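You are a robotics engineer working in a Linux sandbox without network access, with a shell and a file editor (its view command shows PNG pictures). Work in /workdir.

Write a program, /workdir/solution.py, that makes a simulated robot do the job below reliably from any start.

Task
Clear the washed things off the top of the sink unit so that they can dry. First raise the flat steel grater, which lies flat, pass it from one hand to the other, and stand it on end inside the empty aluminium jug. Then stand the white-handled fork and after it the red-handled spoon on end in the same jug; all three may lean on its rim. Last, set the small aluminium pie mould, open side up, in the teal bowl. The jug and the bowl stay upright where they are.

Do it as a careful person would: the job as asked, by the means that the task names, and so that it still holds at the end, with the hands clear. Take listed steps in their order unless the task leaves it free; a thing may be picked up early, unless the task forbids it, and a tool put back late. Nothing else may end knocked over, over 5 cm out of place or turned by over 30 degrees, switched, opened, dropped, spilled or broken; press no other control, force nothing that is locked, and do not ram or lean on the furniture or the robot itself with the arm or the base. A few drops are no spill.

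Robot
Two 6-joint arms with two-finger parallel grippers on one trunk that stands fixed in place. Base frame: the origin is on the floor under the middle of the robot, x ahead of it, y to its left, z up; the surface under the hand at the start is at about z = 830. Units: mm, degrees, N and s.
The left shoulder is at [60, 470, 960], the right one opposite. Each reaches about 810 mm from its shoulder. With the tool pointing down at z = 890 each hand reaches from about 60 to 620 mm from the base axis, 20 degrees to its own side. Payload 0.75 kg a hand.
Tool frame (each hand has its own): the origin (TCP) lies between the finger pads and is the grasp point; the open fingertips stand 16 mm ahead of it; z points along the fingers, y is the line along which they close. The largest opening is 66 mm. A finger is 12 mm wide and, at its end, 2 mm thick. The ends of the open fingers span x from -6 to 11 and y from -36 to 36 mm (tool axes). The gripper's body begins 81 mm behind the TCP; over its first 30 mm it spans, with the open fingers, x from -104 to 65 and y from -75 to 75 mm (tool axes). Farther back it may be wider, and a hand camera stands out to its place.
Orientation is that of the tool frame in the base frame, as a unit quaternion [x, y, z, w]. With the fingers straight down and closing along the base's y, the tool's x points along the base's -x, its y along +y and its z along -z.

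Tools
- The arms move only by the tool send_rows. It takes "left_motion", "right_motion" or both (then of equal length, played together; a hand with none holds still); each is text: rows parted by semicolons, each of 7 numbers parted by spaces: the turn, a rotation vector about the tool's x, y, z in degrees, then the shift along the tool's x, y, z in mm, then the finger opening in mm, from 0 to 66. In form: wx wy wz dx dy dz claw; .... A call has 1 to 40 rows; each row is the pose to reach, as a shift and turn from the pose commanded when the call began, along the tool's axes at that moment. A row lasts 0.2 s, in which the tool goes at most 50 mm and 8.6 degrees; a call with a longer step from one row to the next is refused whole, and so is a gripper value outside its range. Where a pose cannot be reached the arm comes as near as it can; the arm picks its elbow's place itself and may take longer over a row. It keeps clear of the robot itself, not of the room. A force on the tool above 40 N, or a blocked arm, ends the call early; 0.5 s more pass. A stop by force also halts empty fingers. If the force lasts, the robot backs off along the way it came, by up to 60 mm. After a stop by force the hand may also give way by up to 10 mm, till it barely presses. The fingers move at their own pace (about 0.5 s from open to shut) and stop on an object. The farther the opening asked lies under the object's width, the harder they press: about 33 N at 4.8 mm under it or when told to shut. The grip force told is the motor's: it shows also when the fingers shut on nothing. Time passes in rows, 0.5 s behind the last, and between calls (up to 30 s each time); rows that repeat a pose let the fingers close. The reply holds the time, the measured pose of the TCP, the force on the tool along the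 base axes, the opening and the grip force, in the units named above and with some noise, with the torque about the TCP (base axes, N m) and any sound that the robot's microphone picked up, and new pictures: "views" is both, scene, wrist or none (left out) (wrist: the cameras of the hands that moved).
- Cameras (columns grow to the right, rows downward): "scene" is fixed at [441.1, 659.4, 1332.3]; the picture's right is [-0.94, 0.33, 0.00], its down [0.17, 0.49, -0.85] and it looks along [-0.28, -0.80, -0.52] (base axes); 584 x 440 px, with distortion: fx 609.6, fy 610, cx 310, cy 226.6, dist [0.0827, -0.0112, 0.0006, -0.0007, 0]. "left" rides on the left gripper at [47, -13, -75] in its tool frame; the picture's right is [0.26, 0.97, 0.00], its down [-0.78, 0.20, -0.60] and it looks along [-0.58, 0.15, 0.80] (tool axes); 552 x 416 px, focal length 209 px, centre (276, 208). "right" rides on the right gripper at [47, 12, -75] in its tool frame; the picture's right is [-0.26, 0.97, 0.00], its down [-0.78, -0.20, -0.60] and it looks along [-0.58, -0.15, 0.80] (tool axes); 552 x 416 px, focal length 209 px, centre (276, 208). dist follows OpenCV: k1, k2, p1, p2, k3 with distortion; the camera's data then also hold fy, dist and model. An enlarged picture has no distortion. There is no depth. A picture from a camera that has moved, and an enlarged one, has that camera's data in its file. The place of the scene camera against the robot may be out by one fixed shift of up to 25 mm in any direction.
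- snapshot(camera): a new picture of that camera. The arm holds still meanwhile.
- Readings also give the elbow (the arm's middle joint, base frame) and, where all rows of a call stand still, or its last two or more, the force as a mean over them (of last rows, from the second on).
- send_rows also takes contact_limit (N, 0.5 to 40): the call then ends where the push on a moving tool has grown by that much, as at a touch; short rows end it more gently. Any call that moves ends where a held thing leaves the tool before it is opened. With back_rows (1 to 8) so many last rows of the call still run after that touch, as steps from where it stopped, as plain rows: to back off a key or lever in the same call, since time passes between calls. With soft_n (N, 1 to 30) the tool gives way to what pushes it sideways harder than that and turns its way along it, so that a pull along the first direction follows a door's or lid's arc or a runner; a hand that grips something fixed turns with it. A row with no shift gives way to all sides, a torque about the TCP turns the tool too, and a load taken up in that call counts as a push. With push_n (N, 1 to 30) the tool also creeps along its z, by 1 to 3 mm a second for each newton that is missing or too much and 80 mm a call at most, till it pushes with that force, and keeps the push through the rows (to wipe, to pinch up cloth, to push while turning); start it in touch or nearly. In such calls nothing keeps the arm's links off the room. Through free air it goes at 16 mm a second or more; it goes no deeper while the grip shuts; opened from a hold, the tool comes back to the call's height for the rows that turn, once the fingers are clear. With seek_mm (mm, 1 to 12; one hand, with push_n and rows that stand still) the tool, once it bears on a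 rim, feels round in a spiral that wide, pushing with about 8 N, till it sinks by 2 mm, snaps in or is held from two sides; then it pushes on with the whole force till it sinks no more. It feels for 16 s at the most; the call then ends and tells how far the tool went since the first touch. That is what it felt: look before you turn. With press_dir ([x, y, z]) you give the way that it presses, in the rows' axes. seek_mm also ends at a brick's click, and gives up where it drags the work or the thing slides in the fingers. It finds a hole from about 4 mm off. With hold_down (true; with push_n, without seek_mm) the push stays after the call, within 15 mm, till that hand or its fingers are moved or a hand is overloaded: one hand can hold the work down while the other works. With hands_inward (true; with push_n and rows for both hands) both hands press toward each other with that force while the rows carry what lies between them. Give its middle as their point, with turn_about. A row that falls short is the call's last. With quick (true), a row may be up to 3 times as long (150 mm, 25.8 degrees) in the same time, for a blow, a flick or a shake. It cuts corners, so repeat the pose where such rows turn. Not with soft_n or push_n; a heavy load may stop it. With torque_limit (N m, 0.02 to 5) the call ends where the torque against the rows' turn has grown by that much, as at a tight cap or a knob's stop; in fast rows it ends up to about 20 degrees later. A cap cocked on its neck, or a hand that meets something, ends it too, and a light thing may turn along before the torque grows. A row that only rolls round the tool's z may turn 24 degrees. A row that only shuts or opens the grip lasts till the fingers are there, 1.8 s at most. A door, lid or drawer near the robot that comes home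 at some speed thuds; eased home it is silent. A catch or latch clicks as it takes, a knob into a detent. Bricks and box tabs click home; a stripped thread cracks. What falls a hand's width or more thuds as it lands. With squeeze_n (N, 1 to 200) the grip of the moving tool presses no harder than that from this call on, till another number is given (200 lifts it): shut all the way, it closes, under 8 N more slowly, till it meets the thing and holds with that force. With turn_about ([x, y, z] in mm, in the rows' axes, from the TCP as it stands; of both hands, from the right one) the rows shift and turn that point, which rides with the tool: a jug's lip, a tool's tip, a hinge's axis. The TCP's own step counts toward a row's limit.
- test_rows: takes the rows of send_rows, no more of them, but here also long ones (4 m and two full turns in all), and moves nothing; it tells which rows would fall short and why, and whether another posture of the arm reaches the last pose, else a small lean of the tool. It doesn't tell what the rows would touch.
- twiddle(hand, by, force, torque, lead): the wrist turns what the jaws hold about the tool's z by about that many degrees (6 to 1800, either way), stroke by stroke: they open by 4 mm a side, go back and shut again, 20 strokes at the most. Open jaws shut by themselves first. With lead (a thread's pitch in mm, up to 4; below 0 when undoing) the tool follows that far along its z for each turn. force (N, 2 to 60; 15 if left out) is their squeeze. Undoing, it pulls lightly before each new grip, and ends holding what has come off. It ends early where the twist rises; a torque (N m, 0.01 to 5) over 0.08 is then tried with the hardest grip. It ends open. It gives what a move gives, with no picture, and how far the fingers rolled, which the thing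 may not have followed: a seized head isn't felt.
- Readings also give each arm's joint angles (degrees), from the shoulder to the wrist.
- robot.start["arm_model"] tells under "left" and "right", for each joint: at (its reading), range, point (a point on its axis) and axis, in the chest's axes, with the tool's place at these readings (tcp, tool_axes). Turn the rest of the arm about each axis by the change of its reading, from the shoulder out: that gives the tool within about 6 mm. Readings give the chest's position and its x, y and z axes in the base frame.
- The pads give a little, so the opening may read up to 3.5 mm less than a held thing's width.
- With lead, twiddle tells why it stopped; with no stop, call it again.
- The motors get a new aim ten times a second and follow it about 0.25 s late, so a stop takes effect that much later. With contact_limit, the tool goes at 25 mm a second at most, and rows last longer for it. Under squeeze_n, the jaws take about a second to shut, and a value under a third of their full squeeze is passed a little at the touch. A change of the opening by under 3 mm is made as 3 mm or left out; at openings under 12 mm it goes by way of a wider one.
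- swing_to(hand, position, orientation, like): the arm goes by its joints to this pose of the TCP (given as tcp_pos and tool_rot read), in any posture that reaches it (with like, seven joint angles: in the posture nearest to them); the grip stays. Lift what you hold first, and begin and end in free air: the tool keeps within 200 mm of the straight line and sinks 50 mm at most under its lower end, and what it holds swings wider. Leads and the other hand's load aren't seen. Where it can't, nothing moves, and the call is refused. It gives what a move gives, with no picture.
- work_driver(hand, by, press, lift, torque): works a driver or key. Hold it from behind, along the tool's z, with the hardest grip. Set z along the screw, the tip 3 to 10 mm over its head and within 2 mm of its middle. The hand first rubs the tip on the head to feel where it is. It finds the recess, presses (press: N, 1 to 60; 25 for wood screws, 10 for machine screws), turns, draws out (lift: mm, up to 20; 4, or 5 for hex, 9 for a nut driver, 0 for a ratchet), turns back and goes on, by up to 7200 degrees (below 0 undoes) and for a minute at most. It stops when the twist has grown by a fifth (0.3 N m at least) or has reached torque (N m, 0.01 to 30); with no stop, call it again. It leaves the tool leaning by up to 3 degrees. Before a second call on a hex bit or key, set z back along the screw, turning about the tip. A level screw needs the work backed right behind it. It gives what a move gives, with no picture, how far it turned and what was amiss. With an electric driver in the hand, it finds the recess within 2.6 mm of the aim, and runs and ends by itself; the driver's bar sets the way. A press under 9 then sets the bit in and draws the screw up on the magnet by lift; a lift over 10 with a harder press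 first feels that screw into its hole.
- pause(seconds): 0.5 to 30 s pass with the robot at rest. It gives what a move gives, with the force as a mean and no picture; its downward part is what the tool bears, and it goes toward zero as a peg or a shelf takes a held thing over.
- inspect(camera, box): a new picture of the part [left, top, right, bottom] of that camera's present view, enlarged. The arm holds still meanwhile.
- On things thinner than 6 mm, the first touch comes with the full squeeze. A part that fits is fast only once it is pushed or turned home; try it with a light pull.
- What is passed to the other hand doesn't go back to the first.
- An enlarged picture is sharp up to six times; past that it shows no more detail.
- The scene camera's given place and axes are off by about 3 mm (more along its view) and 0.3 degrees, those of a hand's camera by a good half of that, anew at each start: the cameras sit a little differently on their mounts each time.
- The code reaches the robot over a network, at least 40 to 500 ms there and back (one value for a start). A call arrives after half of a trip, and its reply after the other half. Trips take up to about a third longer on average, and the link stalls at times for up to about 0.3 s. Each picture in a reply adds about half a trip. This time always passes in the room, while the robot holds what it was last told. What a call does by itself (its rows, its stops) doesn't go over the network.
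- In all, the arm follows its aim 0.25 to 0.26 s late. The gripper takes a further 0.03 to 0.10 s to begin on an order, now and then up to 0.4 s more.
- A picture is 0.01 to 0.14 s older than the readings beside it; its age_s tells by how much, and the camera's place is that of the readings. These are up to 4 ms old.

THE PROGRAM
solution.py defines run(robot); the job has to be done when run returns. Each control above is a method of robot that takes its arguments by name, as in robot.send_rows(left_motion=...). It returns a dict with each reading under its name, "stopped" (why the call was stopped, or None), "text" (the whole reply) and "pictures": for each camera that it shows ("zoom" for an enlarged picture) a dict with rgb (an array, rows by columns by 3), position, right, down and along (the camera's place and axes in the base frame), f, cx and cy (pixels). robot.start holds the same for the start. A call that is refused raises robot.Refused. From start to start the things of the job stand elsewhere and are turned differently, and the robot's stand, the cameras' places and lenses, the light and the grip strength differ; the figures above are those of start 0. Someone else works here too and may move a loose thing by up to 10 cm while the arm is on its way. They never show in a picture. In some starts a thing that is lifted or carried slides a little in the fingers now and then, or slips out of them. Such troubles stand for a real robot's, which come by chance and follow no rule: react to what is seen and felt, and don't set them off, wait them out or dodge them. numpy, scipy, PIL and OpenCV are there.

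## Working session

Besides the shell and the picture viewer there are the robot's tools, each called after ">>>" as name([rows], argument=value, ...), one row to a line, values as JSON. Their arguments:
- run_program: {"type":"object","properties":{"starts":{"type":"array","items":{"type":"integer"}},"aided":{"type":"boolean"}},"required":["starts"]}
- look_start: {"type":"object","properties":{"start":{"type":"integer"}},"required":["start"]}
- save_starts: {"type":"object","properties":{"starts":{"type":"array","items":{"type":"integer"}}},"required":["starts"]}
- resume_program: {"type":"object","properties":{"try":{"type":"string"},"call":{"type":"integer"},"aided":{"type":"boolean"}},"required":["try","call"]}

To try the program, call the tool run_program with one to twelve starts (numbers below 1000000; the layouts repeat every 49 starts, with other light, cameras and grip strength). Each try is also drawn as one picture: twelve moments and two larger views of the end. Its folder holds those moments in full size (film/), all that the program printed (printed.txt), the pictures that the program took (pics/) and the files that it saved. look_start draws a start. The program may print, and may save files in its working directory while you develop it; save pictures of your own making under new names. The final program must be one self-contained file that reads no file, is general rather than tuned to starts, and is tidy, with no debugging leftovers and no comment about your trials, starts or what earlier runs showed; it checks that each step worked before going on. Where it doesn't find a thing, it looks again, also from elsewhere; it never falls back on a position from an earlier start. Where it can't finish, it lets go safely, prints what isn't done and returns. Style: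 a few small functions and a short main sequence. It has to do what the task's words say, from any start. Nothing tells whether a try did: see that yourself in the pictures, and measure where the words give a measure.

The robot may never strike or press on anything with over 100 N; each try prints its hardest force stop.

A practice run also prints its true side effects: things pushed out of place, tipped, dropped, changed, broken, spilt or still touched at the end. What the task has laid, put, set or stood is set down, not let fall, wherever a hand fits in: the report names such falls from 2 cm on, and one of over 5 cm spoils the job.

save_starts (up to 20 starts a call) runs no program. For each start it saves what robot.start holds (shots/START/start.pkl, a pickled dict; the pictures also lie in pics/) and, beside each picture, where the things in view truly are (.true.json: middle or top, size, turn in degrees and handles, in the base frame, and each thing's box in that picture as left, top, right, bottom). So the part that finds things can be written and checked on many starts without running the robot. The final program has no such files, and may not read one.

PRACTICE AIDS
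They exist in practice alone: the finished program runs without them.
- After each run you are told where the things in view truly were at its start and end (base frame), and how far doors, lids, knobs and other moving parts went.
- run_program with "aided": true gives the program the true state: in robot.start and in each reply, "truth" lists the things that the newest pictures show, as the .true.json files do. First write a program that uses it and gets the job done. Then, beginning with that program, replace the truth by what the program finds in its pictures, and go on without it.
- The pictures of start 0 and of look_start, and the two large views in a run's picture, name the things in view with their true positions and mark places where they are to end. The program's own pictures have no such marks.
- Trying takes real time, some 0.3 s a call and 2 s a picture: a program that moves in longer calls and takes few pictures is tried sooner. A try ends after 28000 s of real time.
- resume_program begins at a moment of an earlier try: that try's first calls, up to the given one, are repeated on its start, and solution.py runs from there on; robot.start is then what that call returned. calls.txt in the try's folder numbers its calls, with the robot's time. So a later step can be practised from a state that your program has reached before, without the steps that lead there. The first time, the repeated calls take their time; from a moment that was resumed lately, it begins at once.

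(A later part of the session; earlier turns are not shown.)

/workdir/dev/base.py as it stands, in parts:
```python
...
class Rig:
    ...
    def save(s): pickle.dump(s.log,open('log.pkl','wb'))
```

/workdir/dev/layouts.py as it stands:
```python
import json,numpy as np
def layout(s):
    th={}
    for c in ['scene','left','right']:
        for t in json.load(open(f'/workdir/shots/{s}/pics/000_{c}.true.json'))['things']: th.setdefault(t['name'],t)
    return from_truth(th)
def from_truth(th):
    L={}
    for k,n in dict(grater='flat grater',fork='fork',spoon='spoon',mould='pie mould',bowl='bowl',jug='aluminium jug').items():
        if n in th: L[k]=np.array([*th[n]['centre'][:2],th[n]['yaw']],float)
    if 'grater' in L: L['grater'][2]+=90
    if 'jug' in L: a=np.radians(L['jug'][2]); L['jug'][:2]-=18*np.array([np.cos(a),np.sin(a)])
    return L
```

```bash
cd /workdir && cat dev/mock2.py | head -120
```

```text
"""dry run with true layout instead of vision: checks planning/motion code paths.  env FAIL=k: k-th step raises; SLIP=p random slips"""
import sys,os,time; sys.path.insert(0,'/workdir/dev')
from mock import *
from layouts import layout
os.makedirs('/tmp/mock',exist_ok=True); os.chdir('/tmp/mock')
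for n in map(int,sys.argv[1:]):
    g={}; exec(compile(open('/workdir/solution.py').read(),'solution.py','exec'),g); m=Mock(n); L=layout(n)
    if 'jug' not in L: L['jug']={5:np.array([336,-106,16.]),9:np.array([378,-88,-131.])}[n]
    L['board']=np.array([L['grater'][0]-120,L['grater'][1]-339,0]); OFF={'grater':-11.3,'fork':-16.25,'spoon':-21.25}
    def true(t):
        x,y,a=L[t.name]; t.pose=g['shift'](x,y,830)@g['turn'](2,a+180*(t.name=='grater'))@g['shift'](OFF.get(t.name,0)); t.lost=False
    def interp(arms,things,views):
        for t in things: true(t)
    def conf(v,t,slack=0):
        t.lost=False
        if t.name==os.environ.get('FAIL'): raise g['Trouble']('mock confirm')
    def close(arm,t,grasp): arm.grip(t.width); arm.held,arm.hold=t,np.linalg.inv(grasp)
    g['interpret']=interp; g['search']=lambda *a,**k:g['shift'](*L['mould'][:2],830); g['confirm']=conf; g['confirm_hold']=lambda *a:None; g['close_on']=close
    g['mouth']=lambda v,j:np.random.rand(2,100); g['find']=lambda s,t:true(t) if t.lost else None
    rng=np.random.default_rng(n); P=float(os.environ.get('SLIP',0)); rd=g['Arm'].read
    def read(s,r):
        rd(s,r)
        if getattr(s,'held',None) and rng.random()<P: s.gap=0
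    g['Arm'].read=read; lw=g['Arm'].lower; g['Arm'].lower=lambda s,goal,lw=lw:max(lw(s,goal),0)
    t0=time.time(); g['run'](m)
    print(n,'calls',m.n,'%.0fs'%(time.time()-t0),flush=True)
```

```bash
cd /workdir && OMP_NUM_THREADS=1 timeout 400 python3 dev/mock2.py 1 2; cp solution.py solution_final_v8.py
```

```text
All put away.
1 calls 122 15s
All put away.
2 calls 119 15s
```

>>> run_program(starts=[39,40,41,42,43,44,45,46,47,48], aided=false)

```text
start 39: the program ran to its end; ended at 448 s after 148 calls; force stops 0; side effects: none; picture: runs/020_start39/film.png
truly, at the start (base frame, mm): flat grater middle [418.0, 80.0, 835.0], turned -90.0 degrees; fork middle [257.0, 170.0, 833.0], turned 91.0 degrees; spoon middle [336.0, -170.0, 834.0], turned 0.0 degrees; pie mould middle [273.0, -289.0, 842.0], turned 18.0 degrees; bowl middle [284.0, -450.0, 855.0], turned -90.0 degrees; cumin jar middle [530.0, -430.0, 1145.0], turned 20.0 degrees; palm jar middle [530.0, -350.0, 1150.0], turned -40.0 degrees; lid middle [530.0, -445.0, 975.0], turned -40.0 degrees; lid middle [530.0, -335.0, 955.0], turned -100.0 degrees; aluminium jug middle [359.0, -65.0, 888.0], turned -169.0 degrees; pepper jar middle [530.0, -280.0, 1155.0], turned -100.0 degrees; lid middle [410.0, -260.0, 856.0], turned -90.0 degrees; guava jar middle [530.0, -335.0, 894.0], turned -100.0 degrees; pasta jar middle [530.0, -445.0, 904.0], turned -40.0 degrees; lid middle [530.0, -220.0, 965.0], turned -160.0 degrees; food tub middle [410.0, -260.0, 844.0], turned -90.0 degrees
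truly, at the end (base frame, mm): flat grater middle [399.0, -62.0, 915.0], turned -85.0 degrees; caneco top [377.0, -62.0, 834.0], turned -169.0 degrees; fork middle [345.0, -49.0, 924.0], turned -25.0 degrees; spoon middle [363.0, -93.0, 919.0], turned 70.0 degrees; pie mould middle [294.0, -449.0, 846.0], turned 0.0 degrees; bowl middle [286.0, -450.0, 855.0], turned -91.0 degrees; cumin jar middle [530.0, -430.0, 1145.0], turned 20.0 degrees; palm jar middle [530.0, -350.0, 1150.0], turned -40.0 degrees; pepper jar middle [530.0, -280.0, 1155.0], turned -100.0 degrees; lid middle [530.0, -445.0, 975.0], turned -40.0 degrees; lid middle [530.0, -335.0, 955.0], turned -100.0 degrees; lid middle [410.0, -260.0, 856.0], turned -90.0 degrees; food tub middle [410.0, -260.0, 844.0], turned -90.0 degrees; lid middle [530.0, -220.0, 965.0], turned -160.0 degrees; paprika jar middle [530.0, -180.0, 1175.0], turned -160.0 degrees; guava jar middle [530.0, -335.0, 894.0], turned -100.0 degrees
truly, parts that move: kettle switch turns from 0 (shut) to 14 (open) degrees: 0 at the start, 0 to 0 on the way, 0 at the end; kettle lid turns from 0 (shut) to 82 (open) degrees: -0 at the start, -0 to -0 on the way, -0 at the end; top black drawer slides from 0 (shut) to 336 (open) mm: 0 at the start, 0 to 0 on the way, 0 at the end
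All put away.

start 40: the program ran to its end; ended at 575 s after 189 calls; force stops 0; side effects: none; picture: runs/020_start40/film.png
truly, at the start (base frame, mm): flat grater middle [418.0, 80.0, 835.0], turned -90.0 degrees; caneco top [310.0, -54.0, 834.0], turned 161.0 degrees; fork middle [452.0, 200.0, 833.0], turned 4.0 degrees; spoon middle [336.0, -170.0, 834.0], turned 0.0 degrees; pie mould middle [267.0, -269.0, 842.0], turned -69.0 degrees; bowl middle [299.0, -459.0, 855.0], turned -153.0 degrees; aluminium jug middle [293.0, -48.0, 888.0], turned 161.0 degrees; paprika jar middle [530.0, -180.0, 1175.0], turned -160.0 degrees; pepper jar middle [530.0, -280.0, 1155.0], turned -100.0 degrees; palm jar middle [530.0, -350.0, 1150.0], turned -40.0 degrees; kettle switch middle [486.0, -2.0, 868.0], turned to 0.0 degrees (shut 0.0, open 14.0); lid middle [530.0, -220.0, 965.0], turned -160.0 degrees; kettle lid middle [595.0, 13.0, 1045.0], turned to -0.0 degrees (shut 0.0, open 82.0); lid middle [410.0, -260.0, 856.0], turned -90.0 degrees; cumin jar middle [530.0, -430.0, 1145.0], turned 20.0 degrees; lid middle [530.0, -335.0, 955.0], turned -100.0 degrees
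truly, at the end (base frame, mm): flat grater middle [334.0, -49.0, 915.0], turned -78.0 degrees; caneco top [310.0, -54.0, 834.0], turned 161.0 degrees; fork middle [285.0, -31.0, 924.0], turned -46.0 degrees; spoon middle [287.0, -78.0, 919.0], turned 52.0 degrees; pie mould middle [299.0, -458.0, 846.0], turned -100.0 degrees; bowl middle [299.0, -459.0, 855.0], turned -153.0 degrees; cumin jar middle [530.0, -430.0, 1145.0], turned 20.0 degrees; palm jar middle [530.0, -350.0, 1150.0], turned -40.0 degrees; pepper jar middle [530.0, -280.0, 1155.0], turned -100.0 degrees; lid middle [530.0, -445.0, 975.0], turned -40.0 degrees; lid middle [530.0, -335.0, 955.0], turned -100.0 degrees; lid middle [410.0, -260.0, 856.0], turned -90.0 degrees; food tub middle [410.0, -260.0, 844.0], turned -90.0 degrees; lid middle [530.0, -220.0, 965.0], turned -160.0 degrees; paprika jar middle [530.0, -180.0, 1175.0], turned -160.0 degrees; guava jar middle [530.0, -335.0, 894.0], turned -100.0 degrees
truly, parts that move: kettle switch turns from 0 (shut) to 14 (open) degrees: 0 at the start, 0 to 0 on the way, 0 at the end; kettle lid turns from 0 (shut) to 82 (open) degrees: -0 at the start, -0 to -0 on the way, -0 at the end; top black drawer slides from 0 (shut) to 336 (open) mm: 0 at the start, 0 to 0 on the way, 0 at the end
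Trouble: the fork slipped out of the left hand
Trouble: the spoon is not where it should be
Trouble: the spoon slipped out of the right hand
All put away.

start 41: the program ran to its end; ended at 551 s after 180 calls; force stops 0; side effects: none; picture: runs/020_start41/film.png
truly, at the start (base frame, mm): flat grater middle [418.0, 80.0, 835.0], turned -90.0 degrees; caneco top [302.0, -33.0, 834.0], turned -125.0 degrees; fork middle [360.0, 200.0, 833.0], turned 168.0 degrees; spoon middle [373.0, -161.0, 834.0], turned 0.0 degrees; pie mould middle [273.0, -264.0, 842.0], turned -140.0 degrees; bowl middle [316.0, -413.0, 855.0], turned 125.0 degrees; aluminium jug middle [292.0, -48.0, 888.0], turned -125.0 degrees; kettle switch middle [486.0, -2.0, 868.0], turned to 0.0 degrees (shut 0.0, open 14.0); paprika jar middle [530.0, -180.0, 1175.0], turned -160.0 degrees; pepper jar middle [530.0, -280.0, 1155.0], turned -100.0 degrees; kettle lid middle [595.0, 13.0, 1045.0], turned to -0.0 degrees (shut 0.0, open 82.0); kettle middle [585.0, -13.0, 944.0], turned -110.0 degrees; palm jar middle [530.0, -350.0, 1150.0], turned -40.0 degrees; lid middle [530.0, -220.0, 965.0], turned -160.0 degrees; lid middle [410.0, -260.0, 856.0], turned -90.0 degrees; kettle base middle [596.0, 17.0, 841.0], turned -110.0 degrees
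truly, at the end (base frame, mm): flat grater middle [318.0, -33.0, 914.0], turned -87.0 degrees; caneco top [296.0, -34.0, 834.0], turned -122.0 degrees; fork middle [272.0, -9.0, 925.0], turned -52.0 degrees; spoon middle [265.0, -49.0, 919.0], turned 29.0 degrees; pie mould middle [305.0, -408.0, 846.0], turned -142.0 degrees; bowl middle [316.0, -413.0, 855.0], turned 125.0 degrees; cumin jar middle [530.0, -430.0, 1145.0], turned 20.0 degrees; palm jar middle [530.0, -350.0, 1150.0], turned -40.0 degrees; pepper jar middle [530.0, -280.0, 1155.0], turned -100.0 degrees; lid middle [530.0, -445.0, 975.0], turned -40.0 degrees; lid middle [530.0, -335.0, 955.0], turned -100.0 degrees; lid middle [410.0, -260.0, 856.0], turned -90.0 degrees; food tub middle [410.0, -260.0, 844.0], turned -90.0 degrees; paprika jar middle [530.0, -180.0, 1175.0], turned -160.0 degrees; lid middle [530.0, -220.0, 965.0], turned -160.0 degrees; guava jar middle [530.0, -335.0, 894.0], turned -100.0 degrees
truly, parts that move: kettle switch turns from 0 (shut) to 14 (open) degrees: 0 at the start, 0 to 0 on the way, 0 at the end; kettle lid turns from 0 (shut) to 82 (open) degrees: -0 at the start, -0 to -0 on the way, -0 at the end; top black drawer slides from 0 (shut) to 336 (open) mm: 0 at the start, 0 to 0 on the way, 0 at the end
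Trouble: the grater slipped out of the left hand
Trouble: the spoon is not where it should be
All put away.

start 42: the program ran to its end; ended at 688 s after 217 calls; force stops 0; side effects: none; picture: runs/020_start42/film.png
truly, at the start (base frame, mm): flat grater middle [468.0, 80.0, 835.0], turned -90.0 degrees; caneco top [449.0, -16.0, 834.0], turned -79.0 degrees; fork middle [301.0, 152.0, 833.0], turned 81.0 degrees; spoon middle [404.0, -153.0, 834.0], turned -10.0 degrees; pie mould middle [312.0, -260.0, 842.0], turned -125.0 degrees; bowl middle [400.0, -412.0, 855.0], turned 29.0 degrees; aluminium jug middle [453.0, -34.0, 888.0], turned -79.0 degrees; lid middle [460.0, -260.0, 856.0], turned -90.0 degrees; lid middle [580.0, -220.0, 965.0], turned -160.0 degrees; lid middle [580.0, -335.0, 955.0], turned -100.0 degrees; pepper jar middle [580.0, -280.0, 1155.0], turned -100.0 degrees; food tub middle [460.0, -260.0, 844.0], turned -90.0 degrees; palm jar middle [580.0, -350.0, 1150.0], turned -40.0 degrees; paprika jar middle [580.0, -180.0, 1175.0], turned -160.0 degrees; kettle switch middle [536.0, -2.0, 868.0], turned to 0.0 degrees (shut 0.0, open 14.0); chillies jar middle [580.0, -220.0, 899.0], turned -160.0 degrees
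truly, at the end (base frame, mm): flat grater middle [467.0, -10.0, 914.0], turned -66.0 degrees; caneco top [448.0, -16.0, 834.0], turned -80.0 degrees; fork middle [414.0, -5.0, 926.0], turned -30.0 degrees; spoon middle [434.0, -47.0, 919.0], turned 71.0 degrees; pie mould middle [400.0, -414.0, 846.0], turned -140.0 degrees; bowl middle [400.0, -412.0, 855.0], turned 29.0 degrees; cumin jar middle [580.0, -430.0, 1145.0], turned 20.0 degrees; palm jar middle [580.0, -350.0, 1150.0], turned -40.0 degrees; pepper jar middle [580.0, -280.0, 1155.0], turned -100.0 degrees; lid middle [580.0, -445.0, 975.0], turned -40.0 degrees; lid middle [460.0, -260.0, 856.0], turned -90.0 degrees; lid middle [580.0, -335.0, 955.0], turned -100.0 degrees; food tub middle [460.0, -260.0, 844.0], turned -90.0 degrees; paprika jar middle [580.0, -180.0, 1175.0], turned -160.0 degrees; lid middle [580.0, -220.0, 965.0], turned -160.0 degrees; pasta jar middle [580.0, -445.0, 904.0], turned -40.0 degrees
truly, parts that move: kettle switch turns from 0 (shut) to 14 (open) degrees: 0 at the start, 0 to 0 on the way, 0 at the end; kettle lid turns from 0 (shut) to 82 (open) degrees: -0 at the start, -0 to -0 on the way, -0 at the end; top black drawer slides from 0 (shut) to 336 (open) mm: 0 at the start, 0 to 0 on the way, 0 at the end
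Trouble: the fork is not where it should be
Trouble: the spoon slipped out of the right hand
Trouble: the spoon slipped out of the right hand
All put away.

start 43: the program ran to its end; ended at 494 s after 161 calls; force stops 0; side effects: none; picture: runs/020_start43/film.png
truly, at the start (base frame, mm): flat grater middle [418.0, 80.0, 835.0], turned -90.0 degrees; caneco top [338.0, -64.0, 834.0], turned 174.0 degrees; fork middle [356.0, 171.0, 833.0], turned -23.0 degrees; spoon middle [364.0, -162.0, 834.0], turned 177.0 degrees; pie mould middle [305.0, -238.0, 842.0], turned -19.0 degrees; bowl middle [351.0, -459.0, 855.0], turned -86.0 degrees; aluminium jug middle [320.0, -62.0, 888.0], turned 174.0 degrees; kettle switch middle [486.0, -2.0, 868.0], turned to 0.0 degrees (shut 0.0, open 14.0); pepper jar middle [530.0, -280.0, 1155.0], turned -100.0 degrees; paprika jar middle [530.0, -180.0, 1175.0], turned -160.0 degrees; palm jar middle [530.0, -350.0, 1150.0], turned -40.0 degrees; lid middle [530.0, -220.0, 965.0], turned -160.0 degrees; kettle lid middle [595.0, 13.0, 1045.0], turned to -0.0 degrees (shut 0.0, open 82.0); lid middle [410.0, -260.0, 856.0], turned -90.0 degrees; lid middle [530.0, -335.0, 955.0], turned -100.0 degrees; kettle middle [585.0, -13.0, 944.0], turned -110.0 degrees
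truly, at the end (base frame, mm): flat grater middle [360.0, -54.0, 915.0], turned -63.0 degrees; caneco top [338.0, -64.0, 834.0], turned 174.0 degrees; fork middle [307.0, -50.0, 924.0], turned -19.0 degrees; spoon middle [350.0, -94.0, 919.0], turned 109.0 degrees; pie mould middle [340.0, -449.0, 846.0], turned -32.0 degrees; bowl middle [350.0, -458.0, 855.0], turned -86.0 degrees; cumin jar middle [530.0, -430.0, 1145.0], turned 20.0 degrees; palm jar middle [530.0, -350.0, 1150.0], turned -40.0 degrees; pepper jar middle [530.0, -280.0, 1155.0], turned -100.0 degrees; lid middle [530.0, -445.0, 975.0], turned -40.0 degrees; lid middle [530.0, -335.0, 955.0], turned -100.0 degrees; lid middle [410.0, -260.0, 856.0], turned -90.0 degrees; food tub middle [410.0, -260.0, 844.0], turned -90.0 degrees; lid middle [530.0, -220.0, 965.0], turned -160.0 degrees; paprika jar middle [530.0, -180.0, 1175.0], turned -160.0 degrees; guava jar middle [530.0, -335.0, 894.0], turned -100.0 degrees
truly, parts that move: kettle switch turns from 0 (shut) to 14 (open) degrees: 0 at the start, 0 to 0 on the way, 0 at the end; kettle lid turns from 0 (shut) to 82 (open) degrees: -0 at the start, -0 to -0 on the way, -0 at the end; top black drawer slides from 0 (shut) to 336 (open) mm: 0 at the start, 0 to 0 on the way, 0 at the end
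Trouble: the fork is not where it should be
Trouble: the mould is not where it should be
All put away.

start 44: the program ran to its end; ended at 436 s after 145 calls; force stops 0; side effects: none; picture: runs/020_start44/film.png
truly, at the start (base frame, mm): flat grater middle [468.0, 80.0, 835.0], turned -90.0 degrees; caneco top [429.0, -26.0, 834.0], turned -147.0 degrees; fork middle [334.0, 175.0, 833.0], turned -82.0 degrees; spoon middle [386.0, -170.0, 834.0], turned 0.0 degrees; pie mould middle [323.0, -247.0, 842.0], turned 67.0 degrees; bowl middle [363.0, -439.0, 855.0], turned 149.0 degrees; aluminium jug middle [414.0, -36.0, 888.0], turned -147.0 degrees; kettle switch middle [536.0, -2.0, 868.0], turned to 0.0 degrees (shut 0.0, open 14.0); pepper jar middle [580.0, -280.0, 1155.0], turned -100.0 degrees; palm jar middle [580.0, -350.0, 1150.0], turned -40.0 degrees; paprika jar middle [580.0, -180.0, 1175.0], turned -160.0 degrees; kettle lid middle [645.0, 13.0, 1045.0], turned to -0.0 degrees (shut 0.0, open 82.0); cumin jar middle [580.0, -430.0, 1145.0], turned 20.0 degrees; lid middle [460.0, -260.0, 856.0], turned -90.0 degrees; kettle middle [635.0, -13.0, 944.0], turned -110.0 degrees; lid middle [580.0, -220.0, 965.0], turned -160.0 degrees
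truly, at the end (base frame, mm): flat grater middle [452.0, -24.0, 915.0], turned -88.0 degrees; caneco top [429.0, -26.0, 834.0], turned -147.0 degrees; fork middle [398.0, -14.0, 924.0], turned -20.0 degrees; spoon middle [414.0, -56.0, 919.0], turned 65.0 degrees; pie mould middle [362.0, -438.0, 846.0], turned 58.0 degrees; bowl middle [364.0, -439.0, 855.0], turned 150.0 degrees; cumin jar middle [580.0, -430.0, 1145.0], turned 20.0 degrees; palm jar middle [580.0, -350.0, 1150.0], turned -40.0 degrees; pepper jar middle [580.0, -280.0, 1155.0], turned -100.0 degrees; lid middle [580.0, -445.0, 975.0], turned -40.0 degrees; lid middle [460.0, -260.0, 856.0], turned -90.0 degrees; lid middle [580.0, -335.0, 955.0], turned -100.0 degrees; food tub middle [460.0, -260.0, 844.0], turned -90.0 degrees; lid middle [580.0, -220.0, 965.0], turned -160.0 degrees; paprika jar middle [580.0, -180.0, 1175.0], turned -160.0 degrees; pasta jar middle [580.0, -445.0, 904.0], turned -40.0 degrees
truly, parts that move: kettle switch turns from 0 (shut) to 14 (open) degrees: 0 at the start, 0 to 0 on the way, 0 at the end; kettle lid turns from 0 (shut) to 82 (open) degrees: -0 at the start, -0 to -0 on the way, -0 at the end; top black drawer slides from 0 (shut) to 336 (open) mm: 0 at the start, 0 to 0 on the way, 0 at the end
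All put away.

start 45: the program ran to its end; ended at 555 s after 160 calls; force stops 0; side effects: none; picture: runs/020_start45/film.png
truly, at the start (base frame, mm): flat grater middle [418.0, 80.0, 835.0], turned -90.0 degrees; fork middle [360.0, 135.0, 833.0], turned 178.0 degrees; spoon middle [263.0, -96.0, 834.0], turned 94.0 degrees; pie mould middle [264.0, -270.0, 842.0], turned -135.0 degrees; bowl middle [352.0, -467.0, 855.0], turned 75.0 degrees; aluminium jug middle [371.0, -88.0, 888.0], turned 80.0 degrees; kettle switch middle [486.0, -2.0, 868.0], turned to 0.0 degrees (shut 0.0, open 14.0); palm jar middle [530.0, -350.0, 1150.0], turned -40.0 degrees; pepper jar middle [530.0, -280.0, 1155.0], turned -100.0 degrees; kettle lid middle [595.0, 13.0, 1045.0], turned to -0.0 degrees (shut 0.0, open 82.0); cumin jar middle [530.0, -430.0, 1145.0], turned 20.0 degrees; lid middle [530.0, -335.0, 955.0], turned -100.0 degrees; lid middle [410.0, -260.0, 856.0], turned -90.0 degrees; kettle middle [585.0, -13.0, 944.0], turned -110.0 degrees; lid middle [530.0, -220.0, 965.0], turned -160.0 degrees; paprika jar middle [530.0, -180.0, 1175.0], turned -160.0 degrees
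truly, at the end (base frame, mm): flat grater middle [391.0, -109.0, 914.0], turned -95.0 degrees; caneco top [368.0, -106.0, 834.0], turned 80.0 degrees; fork middle [342.0, -82.0, 926.0], turned -50.0 degrees; spoon middle [340.0, -119.0, 918.0], turned 25.0 degrees; pie mould middle [349.0, -464.0, 846.0], turned -161.0 degrees; bowl middle [352.0, -467.0, 855.0], turned 75.0 degrees; cumin jar middle [530.0, -430.0, 1145.0], turned 20.0 degrees; palm jar middle [530.0, -350.0, 1150.0], turned -40.0 degrees; pepper jar middle [530.0, -280.0, 1155.0], turned -100.0 degrees; lid middle [530.0, -445.0, 975.0], turned -40.0 degrees; lid middle [530.0, -335.0, 955.0], turned -100.0 degrees; lid middle [410.0, -260.0, 856.0], turned -90.0 degrees; food tub middle [410.0, -260.0, 844.0], turned -90.0 degrees; lid middle [530.0, -220.0, 965.0], turned -160.0 degrees; paprika jar middle [530.0, -180.0, 1175.0], turned -160.0 degrees; pasta jar middle [530.0, -445.0, 904.0], turned -40.0 degrees
truly, parts that move: kettle switch turns from 0 (shut) to 14 (open) degrees: 0 at the start, 0 to 0 on the way, 0 at the end; kettle lid turns from 0 (shut) to 82 (open) degrees: -0 at the start, -0 to -0 on the way, -0 at the end; kitchen tap lever turns from 0 (shut) to 90 (open) degrees: 0 at the start, 0 to 0 on the way, 0 at the end
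Trouble: the fork is not where it should be
All put away.

start 46: the program ran to its end; ended at 489 s after 155 calls; force stops 0; side effects: none; picture: runs/020_start46/film.png
truly, at the start (base frame, mm): flat grater middle [468.0, 80.0, 835.0], turned -90.0 degrees; caneco top [407.0, -68.0, 834.0], turned -19.0 degrees; fork middle [342.0, 148.0, 833.0], turned -86.0 degrees; spoon middle [313.0, -82.0, 834.0], turned 88.0 degrees; pie mould middle [336.0, -247.0, 842.0], turned -112.0 degrees; bowl middle [384.0, -442.0, 855.0], turned -116.0 degrees; aluminium jug middle [424.0, -74.0, 888.0], turned -19.0 degrees; kettle switch middle [536.0, -2.0, 868.0], turned to 0.0 degrees (shut 0.0, open 14.0); kettle lid middle [645.0, 13.0, 1045.0], turned to -0.0 degrees (shut 0.0, open 82.0); paprika jar middle [580.0, -180.0, 1175.0], turned -160.0 degrees; pepper jar middle [580.0, -280.0, 1155.0], turned -100.0 degrees; kettle middle [635.0, -13.0, 944.0], turned -110.0 degrees; lid middle [460.0, -260.0, 856.0], turned -90.0 degrees; lid middle [580.0, -220.0, 965.0], turned -160.0 degrees; food tub middle [460.0, -260.0, 844.0], turned -90.0 degrees; palm jar middle [580.0, -350.0, 1150.0], turned -40.0 degrees
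truly, at the end (base frame, mm): flat grater middle [431.0, -63.0, 915.0], turned -78.0 degrees; caneco top [407.0, -68.0, 834.0], turned -20.0 degrees; fork middle [374.0, -54.0, 925.0], turned -27.0 degrees; spoon middle [394.0, -94.0, 916.0], turned 65.0 degrees; pie mould middle [382.0, -442.0, 846.0], turned -163.0 degrees; bowl middle [384.0, -442.0, 855.0], turned -116.0 degrees; cumin jar middle [580.0, -430.0, 1145.0], turned 20.0 degrees; palm jar middle [580.0, -350.0, 1150.0], turned -40.0 degrees; pepper jar middle [580.0, -280.0, 1155.0], turned -100.0 degrees; lid middle [580.0, -445.0, 975.0], turned -40.0 degrees; lid middle [460.0, -260.0, 856.0], turned -90.0 degrees; lid middle [580.0, -335.0, 955.0], turned -100.0 degrees; food tub middle [460.0, -260.0, 844.0], turned -90.0 degrees; paprika jar middle [580.0, -180.0, 1175.0], turned -160.0 degrees; lid middle [580.0, -220.0, 965.0], turned -160.0 degrees; guava jar middle [580.0, -335.0, 894.0], turned -100.0 degrees
truly, parts that move: kettle switch turns from 0 (shut) to 14 (open) degrees: 0 at the start, 0 to 0 on the way, 0 at the end; kettle lid turns from 0 (shut) to 82 (open) degrees: -0 at the start, -0 to -0 on the way, -0 at the end
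Trouble: the fork slipped out of the left hand
All put away.

start 47: the program ran to its end; ended at 495 s after 149 calls; force stops 0; side effects: none; picture: runs/020_start47/film.png
truly, at the start (base frame, mm): flat grater middle [418.0, 80.0, 835.0], turned -90.0 degrees; caneco top [413.0, -75.0, 834.0], turned 91.0 degrees; fork middle [273.0, 196.0, 833.0], turned -94.0 degrees; spoon middle [256.0, -50.0, 834.0], turned -84.0 degrees; pie mould middle [295.0, -246.0, 842.0], turned -139.0 degrees; bowl middle [317.0, -463.0, 855.0], turned 67.0 degrees; aluminium jug middle [413.0, -57.0, 888.0], turned 91.0 degrees; lid middle [410.0, -260.0, 856.0], turned -90.0 degrees; kettle switch middle [486.0, -2.0, 868.0], turned to 0.0 degrees (shut 0.0, open 14.0); lid middle [530.0, -220.0, 965.0], turned -160.0 degrees; food tub middle [410.0, -260.0, 844.0], turned -90.0 degrees; pepper jar middle [530.0, -280.0, 1155.0], turned -100.0 degrees; lid middle [530.0, -335.0, 955.0], turned -100.0 degrees; paprika jar middle [530.0, -180.0, 1175.0], turned -160.0 degrees; palm jar middle [530.0, -350.0, 1150.0], turned -40.0 degrees; kettle lid middle [595.0, 13.0, 1045.0], turned to -0.0 degrees (shut 0.0, open 82.0)
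truly, at the end (base frame, mm): flat grater middle [432.0, -72.0, 914.0], turned -93.0 degrees; caneco top [413.0, -75.0, 834.0], turned 91.0 degrees; fork middle [380.0, -59.0, 926.0], turned -26.0 degrees; spoon middle [383.0, -89.0, 918.0], turned 21.0 degrees; pie mould middle [324.0, -465.0, 846.0], turned -124.0 degrees; bowl middle [317.0, -463.0, 855.0], turned 67.0 degrees; cumin jar middle [530.0, -430.0, 1145.0], turned 20.0 degrees; palm jar middle [530.0, -350.0, 1150.0], turned -40.0 degrees; pepper jar middle [530.0, -280.0, 1155.0], turned -100.0 degrees; lid middle [530.0, -445.0, 975.0], turned -40.0 degrees; lid middle [530.0, -335.0, 955.0], turned -100.0 degrees; lid middle [410.0, -260.0, 856.0], turned -90.0 degrees; food tub middle [410.0, -260.0, 844.0], turned -90.0 degrees; paprika jar middle [530.0, -180.0, 1175.0], turned -160.0 degrees; lid middle [530.0, -220.0, 965.0], turned -160.0 degrees; guava jar middle [530.0, -335.0, 894.0], turned -100.0 degrees
truly, parts that move: kettle switch turns from 0 (shut) to 14 (open) degrees: 0 at the start, 0 to 0 on the way, 0 at the end; kettle lid turns from 0 (shut) to 82 (open) degrees: -0 at the start, -0 to -0 on the way, -0 at the end; top black drawer slides from 0 (shut) to 336 (open) mm: 0 at the start, 0 to 0 on the way, 0 at the end
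All put away.

start 48: the program ran to its end; ended at 500 s after 156 calls; force stops 0; side effects: none; picture: runs/020_start48/film.png
truly, at the start (base frame, mm): flat grater middle [418.0, 80.0, 835.0], turned -90.0 degrees; caneco top [364.0, -47.0, 834.0], turned 86.0 degrees; fork middle [406.0, 177.0, 833.0], turned 176.0 degrees; spoon middle [317.0, -176.0, 834.0], turned 7.0 degrees; pie mould middle [309.0, -275.0, 842.0], turned -91.0 degrees; bowl middle [282.0, -447.0, 855.0], turned 87.0 degrees; lid middle [530.0, -335.0, 955.0], turned -100.0 degrees; palm jar middle [530.0, -350.0, 1150.0], turned -40.0 degrees; lid middle [410.0, -260.0, 856.0], turned -90.0 degrees; pepper jar middle [530.0, -280.0, 1155.0], turned -100.0 degrees; aluminium jug middle [365.0, -29.0, 888.0], turned 86.0 degrees; cumin jar middle [530.0, -430.0, 1145.0], turned 20.0 degrees; lid middle [530.0, -445.0, 975.0], turned -40.0 degrees; food tub middle [410.0, -260.0, 844.0], turned -90.0 degrees; lid middle [530.0, -220.0, 965.0], turned -160.0 degrees; guava jar middle [530.0, -335.0, 894.0], turned -100.0 degrees
truly, at the end (base frame, mm): flat grater middle [386.0, -47.0, 915.0], turned -90.0 degrees; caneco top [364.0, -47.0, 834.0], turned 86.0 degrees; fork middle [341.0, -22.0, 924.0], turned -50.0 degrees; spoon middle [334.0, -63.0, 919.0], turned 24.0 degrees; pie mould middle [279.0, -446.0, 846.0], turned -101.0 degrees; bowl middle [282.0, -447.0, 855.0], turned 87.0 degrees; cumin jar middle [530.0, -430.0, 1145.0], turned 20.0 degrees; palm jar middle [530.0, -350.0, 1150.0], turned -40.0 degrees; pepper jar middle [530.0, -280.0, 1155.0], turned -100.0 degrees; lid middle [530.0, -445.0, 975.0], turned -40.0 degrees; lid middle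 [530.0, -335.0, 955.0], turned -100.0 degrees; lid middle [410.0, -260.0, 856.0], turned -90.0 degrees; food tub middle [410.0, -260.0, 844.0], turned -90.0 degrees; paprika jar middle [530.0, -180.0, 1175.0], turned -160.0 degrees; lid middle [530.0, -220.0, 965.0], turned -160.0 degrees; pasta jar middle [530.0, -445.0, 904.0], turned -40.0 degrees
truly, parts that move: kettle switch turns from 0 (shut) to 14 (open) degrees: 0 at the start, 0 to 0 on the way, 0 at the end; kettle lid turns from 0 (shut) to 82 (open) degrees: -0 at the start, -0 to -0 on the way, -0 at the end
Trouble: the mould is not where it should be
All put away.
```

```bash
cd /workdir && ls runs/020_start39 runs/020_start39/film; python3 -c "
from PIL import Image
import glob
print(Image.open('runs/020_start39/film.png').size)
for f in sorted(glob.glob('runs/020_start39/film/*')): print(f, Image.open(f).size)
"; for s in 39 40 41 42 43 44 45 46 47 48; do echo == $s; cat runs/020_start$s/printed.txt; done
```

```text
runs/020_start39:
calls.txt
film
film.png
pics
printed.txt
solution.py

runs/020_start39/film:
00_0s.png
01_23s.png
02_45s.png
03_72s.png
04_126s.png
05_157s.png
06_188s.png
07_220s.png
08_273s.png
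09_326s.png
10_382s.png
11_448s.png
(1280, 1000)
runs/020_start39/film/00_0s.png (640, 400)
runs/020_start39/film/01_23s.png (640, 400)
runs/020_start39/film/02_45s.png (640, 400)
runs/020_start39/film/03_72s.png (640, 400)
runs/020_start39/film/04_126s.png (640, 400)
runs/020_start39/film/05_157s.png (640, 400)
runs/020_start39/film/06_188s.png (640, 400)
runs/020_start39/film/07_220s.png (640, 400)
runs/020_start39/film/08_273s.png (640, 400)
runs/020_start39/film/09_326s.png (640, 400)
runs/020_start39/film/10_382s.png (640, 400)
runs/020_start39/film/11_448s.png (640, 400)
== 39
All put away.
== 40
Trouble: the fork slipped out of the left hand
Trouble: the spoon is not where it should be
Trouble: the spoon slipped out of the right hand
All put away.
== 41
Trouble: the grater slipped out of the left hand
Trouble: the spoon is not where it should be
All put away.
== 42
Trouble: the fork is not where it should be
Trouble: the spoon slipped out of the right hand
Trouble: the spoon slipped out of the right hand
All put away.
== 43
Trouble: the fork is not where it should be
Trouble: the mould is not where it should be
All put away.
== 44
All put away.
== 45
Trouble: the fork is not where it should be
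All put away.
== 46
Trouble: the fork slipped out of the left hand
All put away.
== 47
All put away.
== 48
Trouble: the mould is not where it should be
All put away.
```

View /workdir/runs/020_start42/film.png

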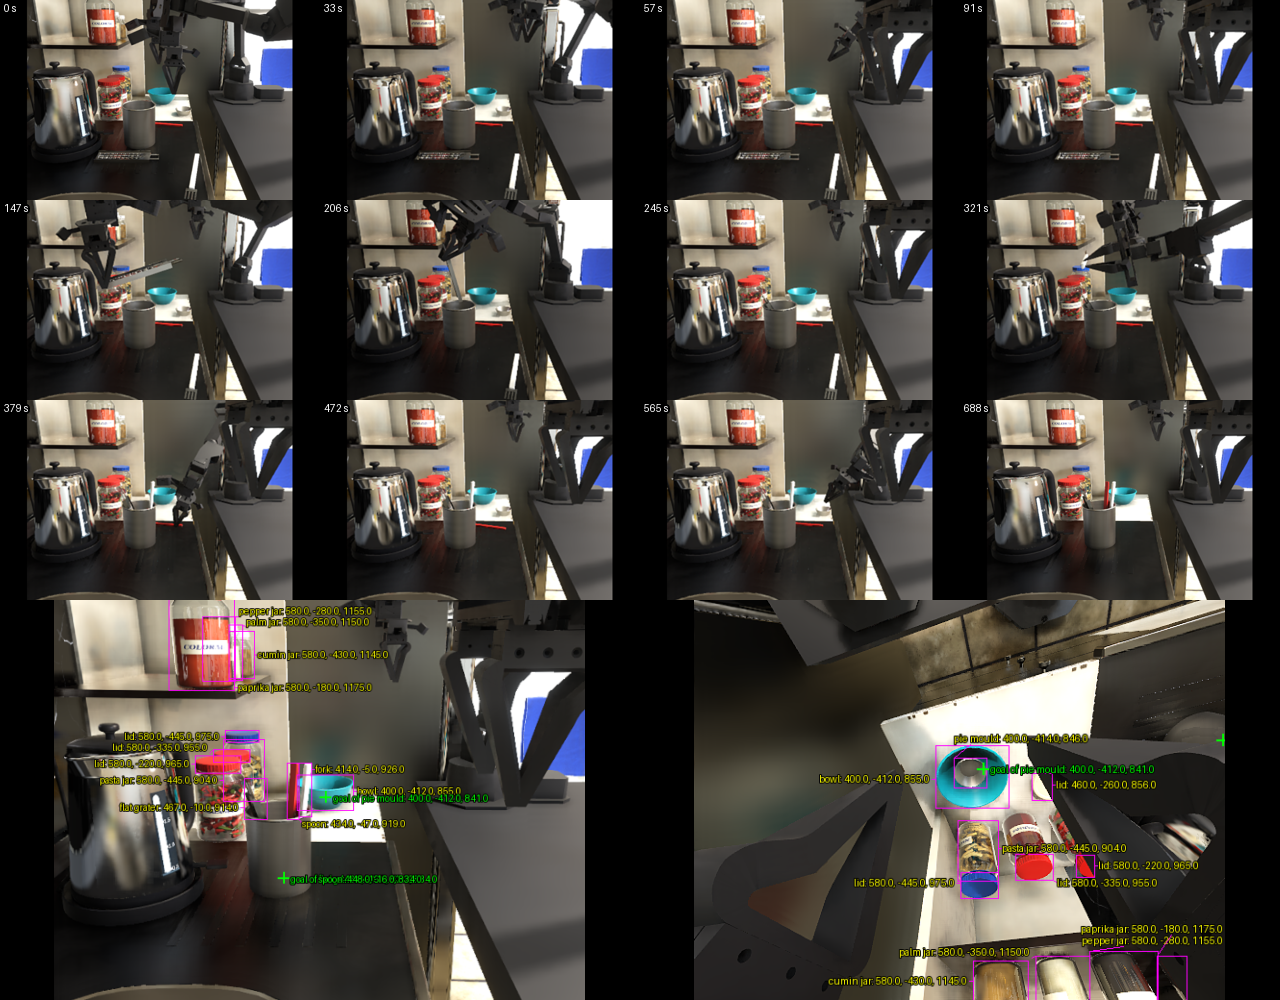

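```bash
cd /workdir && python3 - <<'E'
from PIL import Image, ImageDraw
import glob
M=Image.new('RGB',(5*330,4*260))
for i,s in enumerate(range(39,49)):
    d=f'runs/020_start{s}'
    end=Image.open(sorted(glob.glob(d+'/film/*'))[-1]).convert('RGB').crop((150,60,480,320))
    last=sorted(glob.glob(d+'/pics/*.png'))[-1]
    p=Image.open(last).convert('RGB').crop((150,40,400,237)).resize((330,260),Image.LANCZOS)
    for im,t in((end,f'{s} end'),(p,f'{s} '+last.split('/')[-1])):
        ImageDraw.Draw(im).text((4,4),t,fill=(255,255,0))
    x,y=(i%5)*330,(i//5)*520
    M.paste(end,(x,y)); M.paste(p,(x,y+260))
M.save('/tmp/ends020.png')
E
```

```text
(no output)
```

View /tmp/ends020.png

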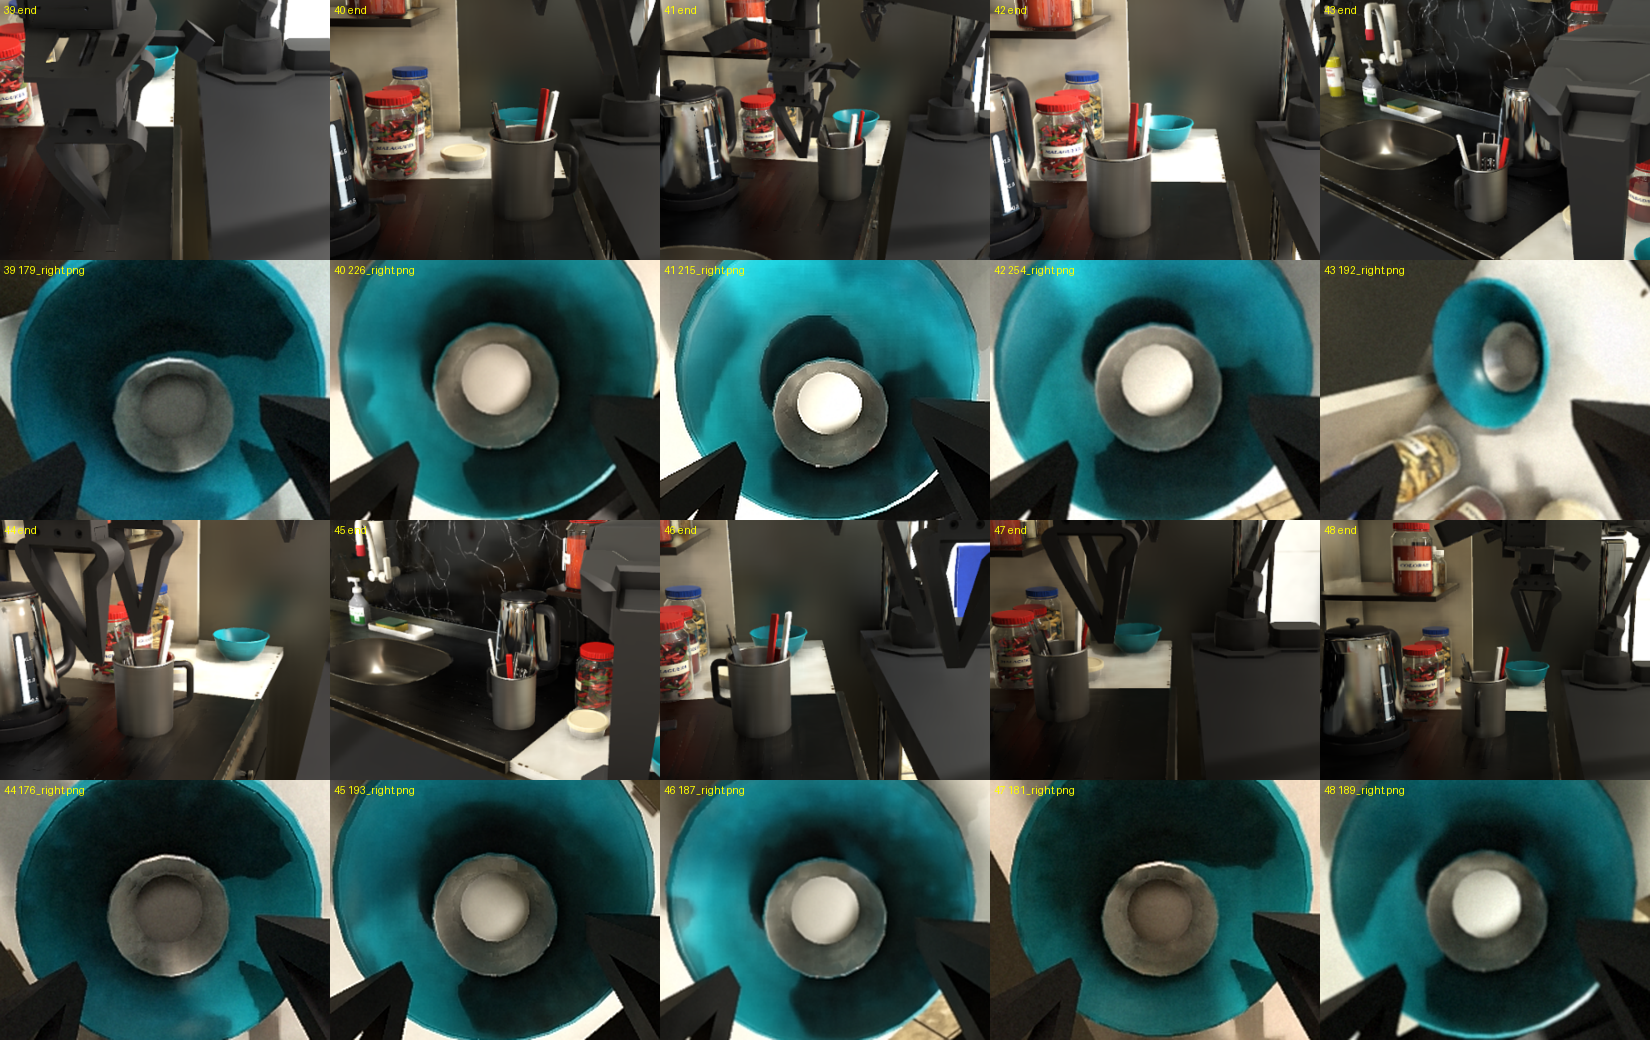

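```bash
cd /workdir && for s in 39 47 41 40 42 43 45 48; do echo "== $s: $(ls runs/020_start$s/pics/*.png | xargs -n1 basename | sed 's/.png//' | tr '\n' ' ')"; done; head -c 1200 runs/020_start41/calls.txt
```

```text
== 39: 000_left 000_right 000_scene 007_left 010_left 013_left 015_left 018_left 024_right 027_right 031_right 034_right 036_right 042_left 044_left 068_left 073_left 089_left 093_left 095_left 102_right 107_right 123_right 127_right 129_right 136_left 141_left 155_left 159_right 161_right 168_right 179_right 
== 47: 000_left 000_right 000_scene 008_left 011_left 014_left 017_left 019_left 025_right 028_right 032_right 035_right 037_right 043_left 045_left 067_left 076_left 091_left 096_left 099_left 106_right 110_right 124_right 129_right 131_right 138_left 142_left 157_left 161_right 163_right 170_right 181_right 
== 41: 000_left 000_right 000_scene 008_left 011_left 014_left 016_left 019_left 025_right 028_right 032_right 035_right 037_right 046_left 048_left 058_left 061_left 066_left 069_left 088_left 095_left 112_left 117_left 119_left 126_right 129_right 143_right 146_right 148_right 152_right 156_right 162_right 164_right 170_left 177_left 191_left 195_right 197_right 205_right 215_right 
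== 40: 000_left 000_right 000_scene 007_left 010_left 013_left 016_left 018_left 024_right 027_right 031_right 034_right 036_right 043_left 045_left 066_left 069_left 085_left 089_left 091_left 099_left 102_left 107_left 109_left 116_right 121_right 135_right 138_right 140_right 145_right 147_right 152_right 154_right 161_left 165_right 168_left 173_right 176_right 182_left 188_left 202_left 206_right 208_right 215_right 226_right 
== 42: 000_left 000_right 000_scene 008_left 011_left 014_left 017_left 019_left 025_right 028_right 032_right 035_right 037_right 043_left 045_left 064_left 071_left 086_left 090_left 092_left 096_left 098_left 103_left 105_left 112_right 117_right 131_right 134_right 136_right 144_right 147_right 151_right 154_right 160_left 165_right 167_right 173_right 175_right 195_right 198_left 205_right 207_right 213_left 217_left 230_left 234_right 236_right 244_right 254_right 
== 43: 000_left 000_right 000_scene 008_left 011_left 014_left 016_left 019_left 025_right 028_right 032_right 035_right 037_right 043_left 045_left 066_left 069_left 086_left 091_left 093_left 097_left 099_left 104_left 106_left 113_right 118_right 130_right 135_right 138_right 144_left 149_left 163_left 168_right 170_right 177_right 188_right 190_right 192_right 
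== 45: 000_left 000_right 000_scene 008_left 011_left 014_left 017_left 019_left 025_right 028_right 032_right 035_right 037_right 043_left 045_left 066_left 073_left 089_left 094_left 097_left 100_left 102_left 108_left 110_left 117_right 121_right 136_right 140_right 142_right 148_left 153_left 168_left 172_right 174_right 182_right 193_right 
== 48: 000_left 000_right 000_scene 007_left 010_left 013_left 016_left 018_left 024_right 027_right 031_right 034_right 036_right 044_left 046_left 067_left 070_left 086_left 092_left 095_left 102_right 107_right 122_right 127_right 129_right 136_left 140_left 155_left 158_right 160_right 162_right 165_right 169_right 171_right 178_right 189_right 
1 3.3 s send_rows
2 6.7 s send_rows
3 9.9 s send_rows
4 18.5 s send_rows
5 20.6 s send_rows
6 20.7 s snapshot
7 25.5 s send_rows
8 25.5 s snapshot
9 32.8 s send_rows
10 32.8 s snapshot
11 37.6 s send_rows
12 37.6 s snapshot
13 40.8 s send_rows
14 40.9 s snapshot
15 46.9 s send_rows
16 55.5 s send_rows
17 59.0 s send_rows
18 59.1 s snapshot
19 65.1 s send_rows
20 65.2 s snapshot
21 73.8 s send_rows
22 75.3 s send_rows
23 75.4 s snapshot
24 80.0 s send_rows
25 80.1 s snapshot
26 82.9 s send_rows
27 82.9 s snapshot
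28 89.3 s send_rows
29 120.2 s send_rows
30 121.8 s send_rows
31 131.2 s send_rows
32 133.2 s send_rows
33 133.2 s snapshot
34 135.8 s send_rows
35 135.9 s snapshot
36 138.4 s send_rows
37 139.7 s send_rows
38 141.5 s send_rows
39 144.1 s send_rows
40 146.7 s send_rows
41 148.6 s send_rows
42 152.1 s send_rows
43 152.2 s snapshot
44 156.7 s send_rows
45 156.8 s snapshot
46 165.8 s send_rows
47 166.6 s send_rows
48 172.5 s send_rows
49 172.5 s snapshot
50 175.2 s send_rows
51 175.2 s snapshot
52 177.9 s send_rows
53 179.3 s send_rows
54 181.0 s send_rows
55 183.6 s send_rows
56 187.4 s send_rows
57 194.0 s send_rows
58 201.9 s send_rows
59 204.4 s send_rows
60 206.8 s send_r
```

View /workdir/runs/020_start41/film.png

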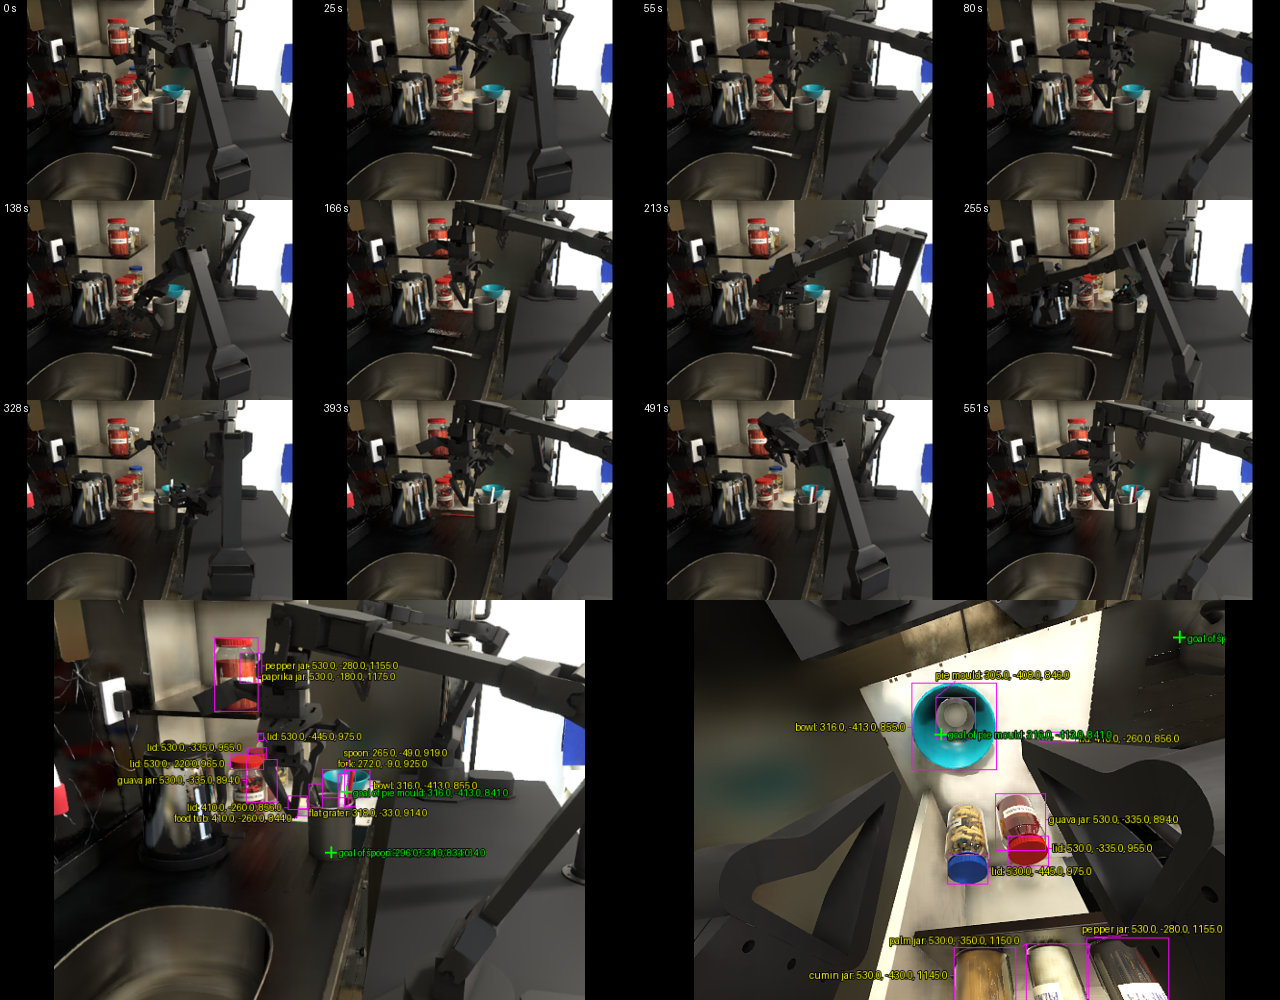

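```bash
cd /workdir && python3 - <<'E'
from PIL import Image, ImageDraw
L=[(39,'155_left','jug at the end'),(47,'157_left','jug at the end'),(41,'095_left','grater in right hand, seen from left'),(43,'188_right','mould after set-down'),
   (40,'138_right','spoon hover'),(41,'146_right','spoon hover'),(42,'090_left','fork hover'),(42,'092_left','fork next'),
   (43,'091_left','fork hover'),(45,'094_left','fork hover'),(48,'158_right','mould hover'),(48,'160_right','mould next')]
M=Image.new('RGB',(4*414,3*312))
for i,(s,n,t) in enumerate(L):
    p=Image.open(f'runs/020_start{s}/pics/{n}.png').convert('RGB').resize((414,312),Image.LANCZOS)
    ImageDraw.Draw(p).text((4,4),f'{s} {n} {t}',fill=(255,255,0))
    M.paste(p,((i%4)*414,(i//4)*312))
M.save('/tmp/ev020.png')
E
```

```text
(no output)
```

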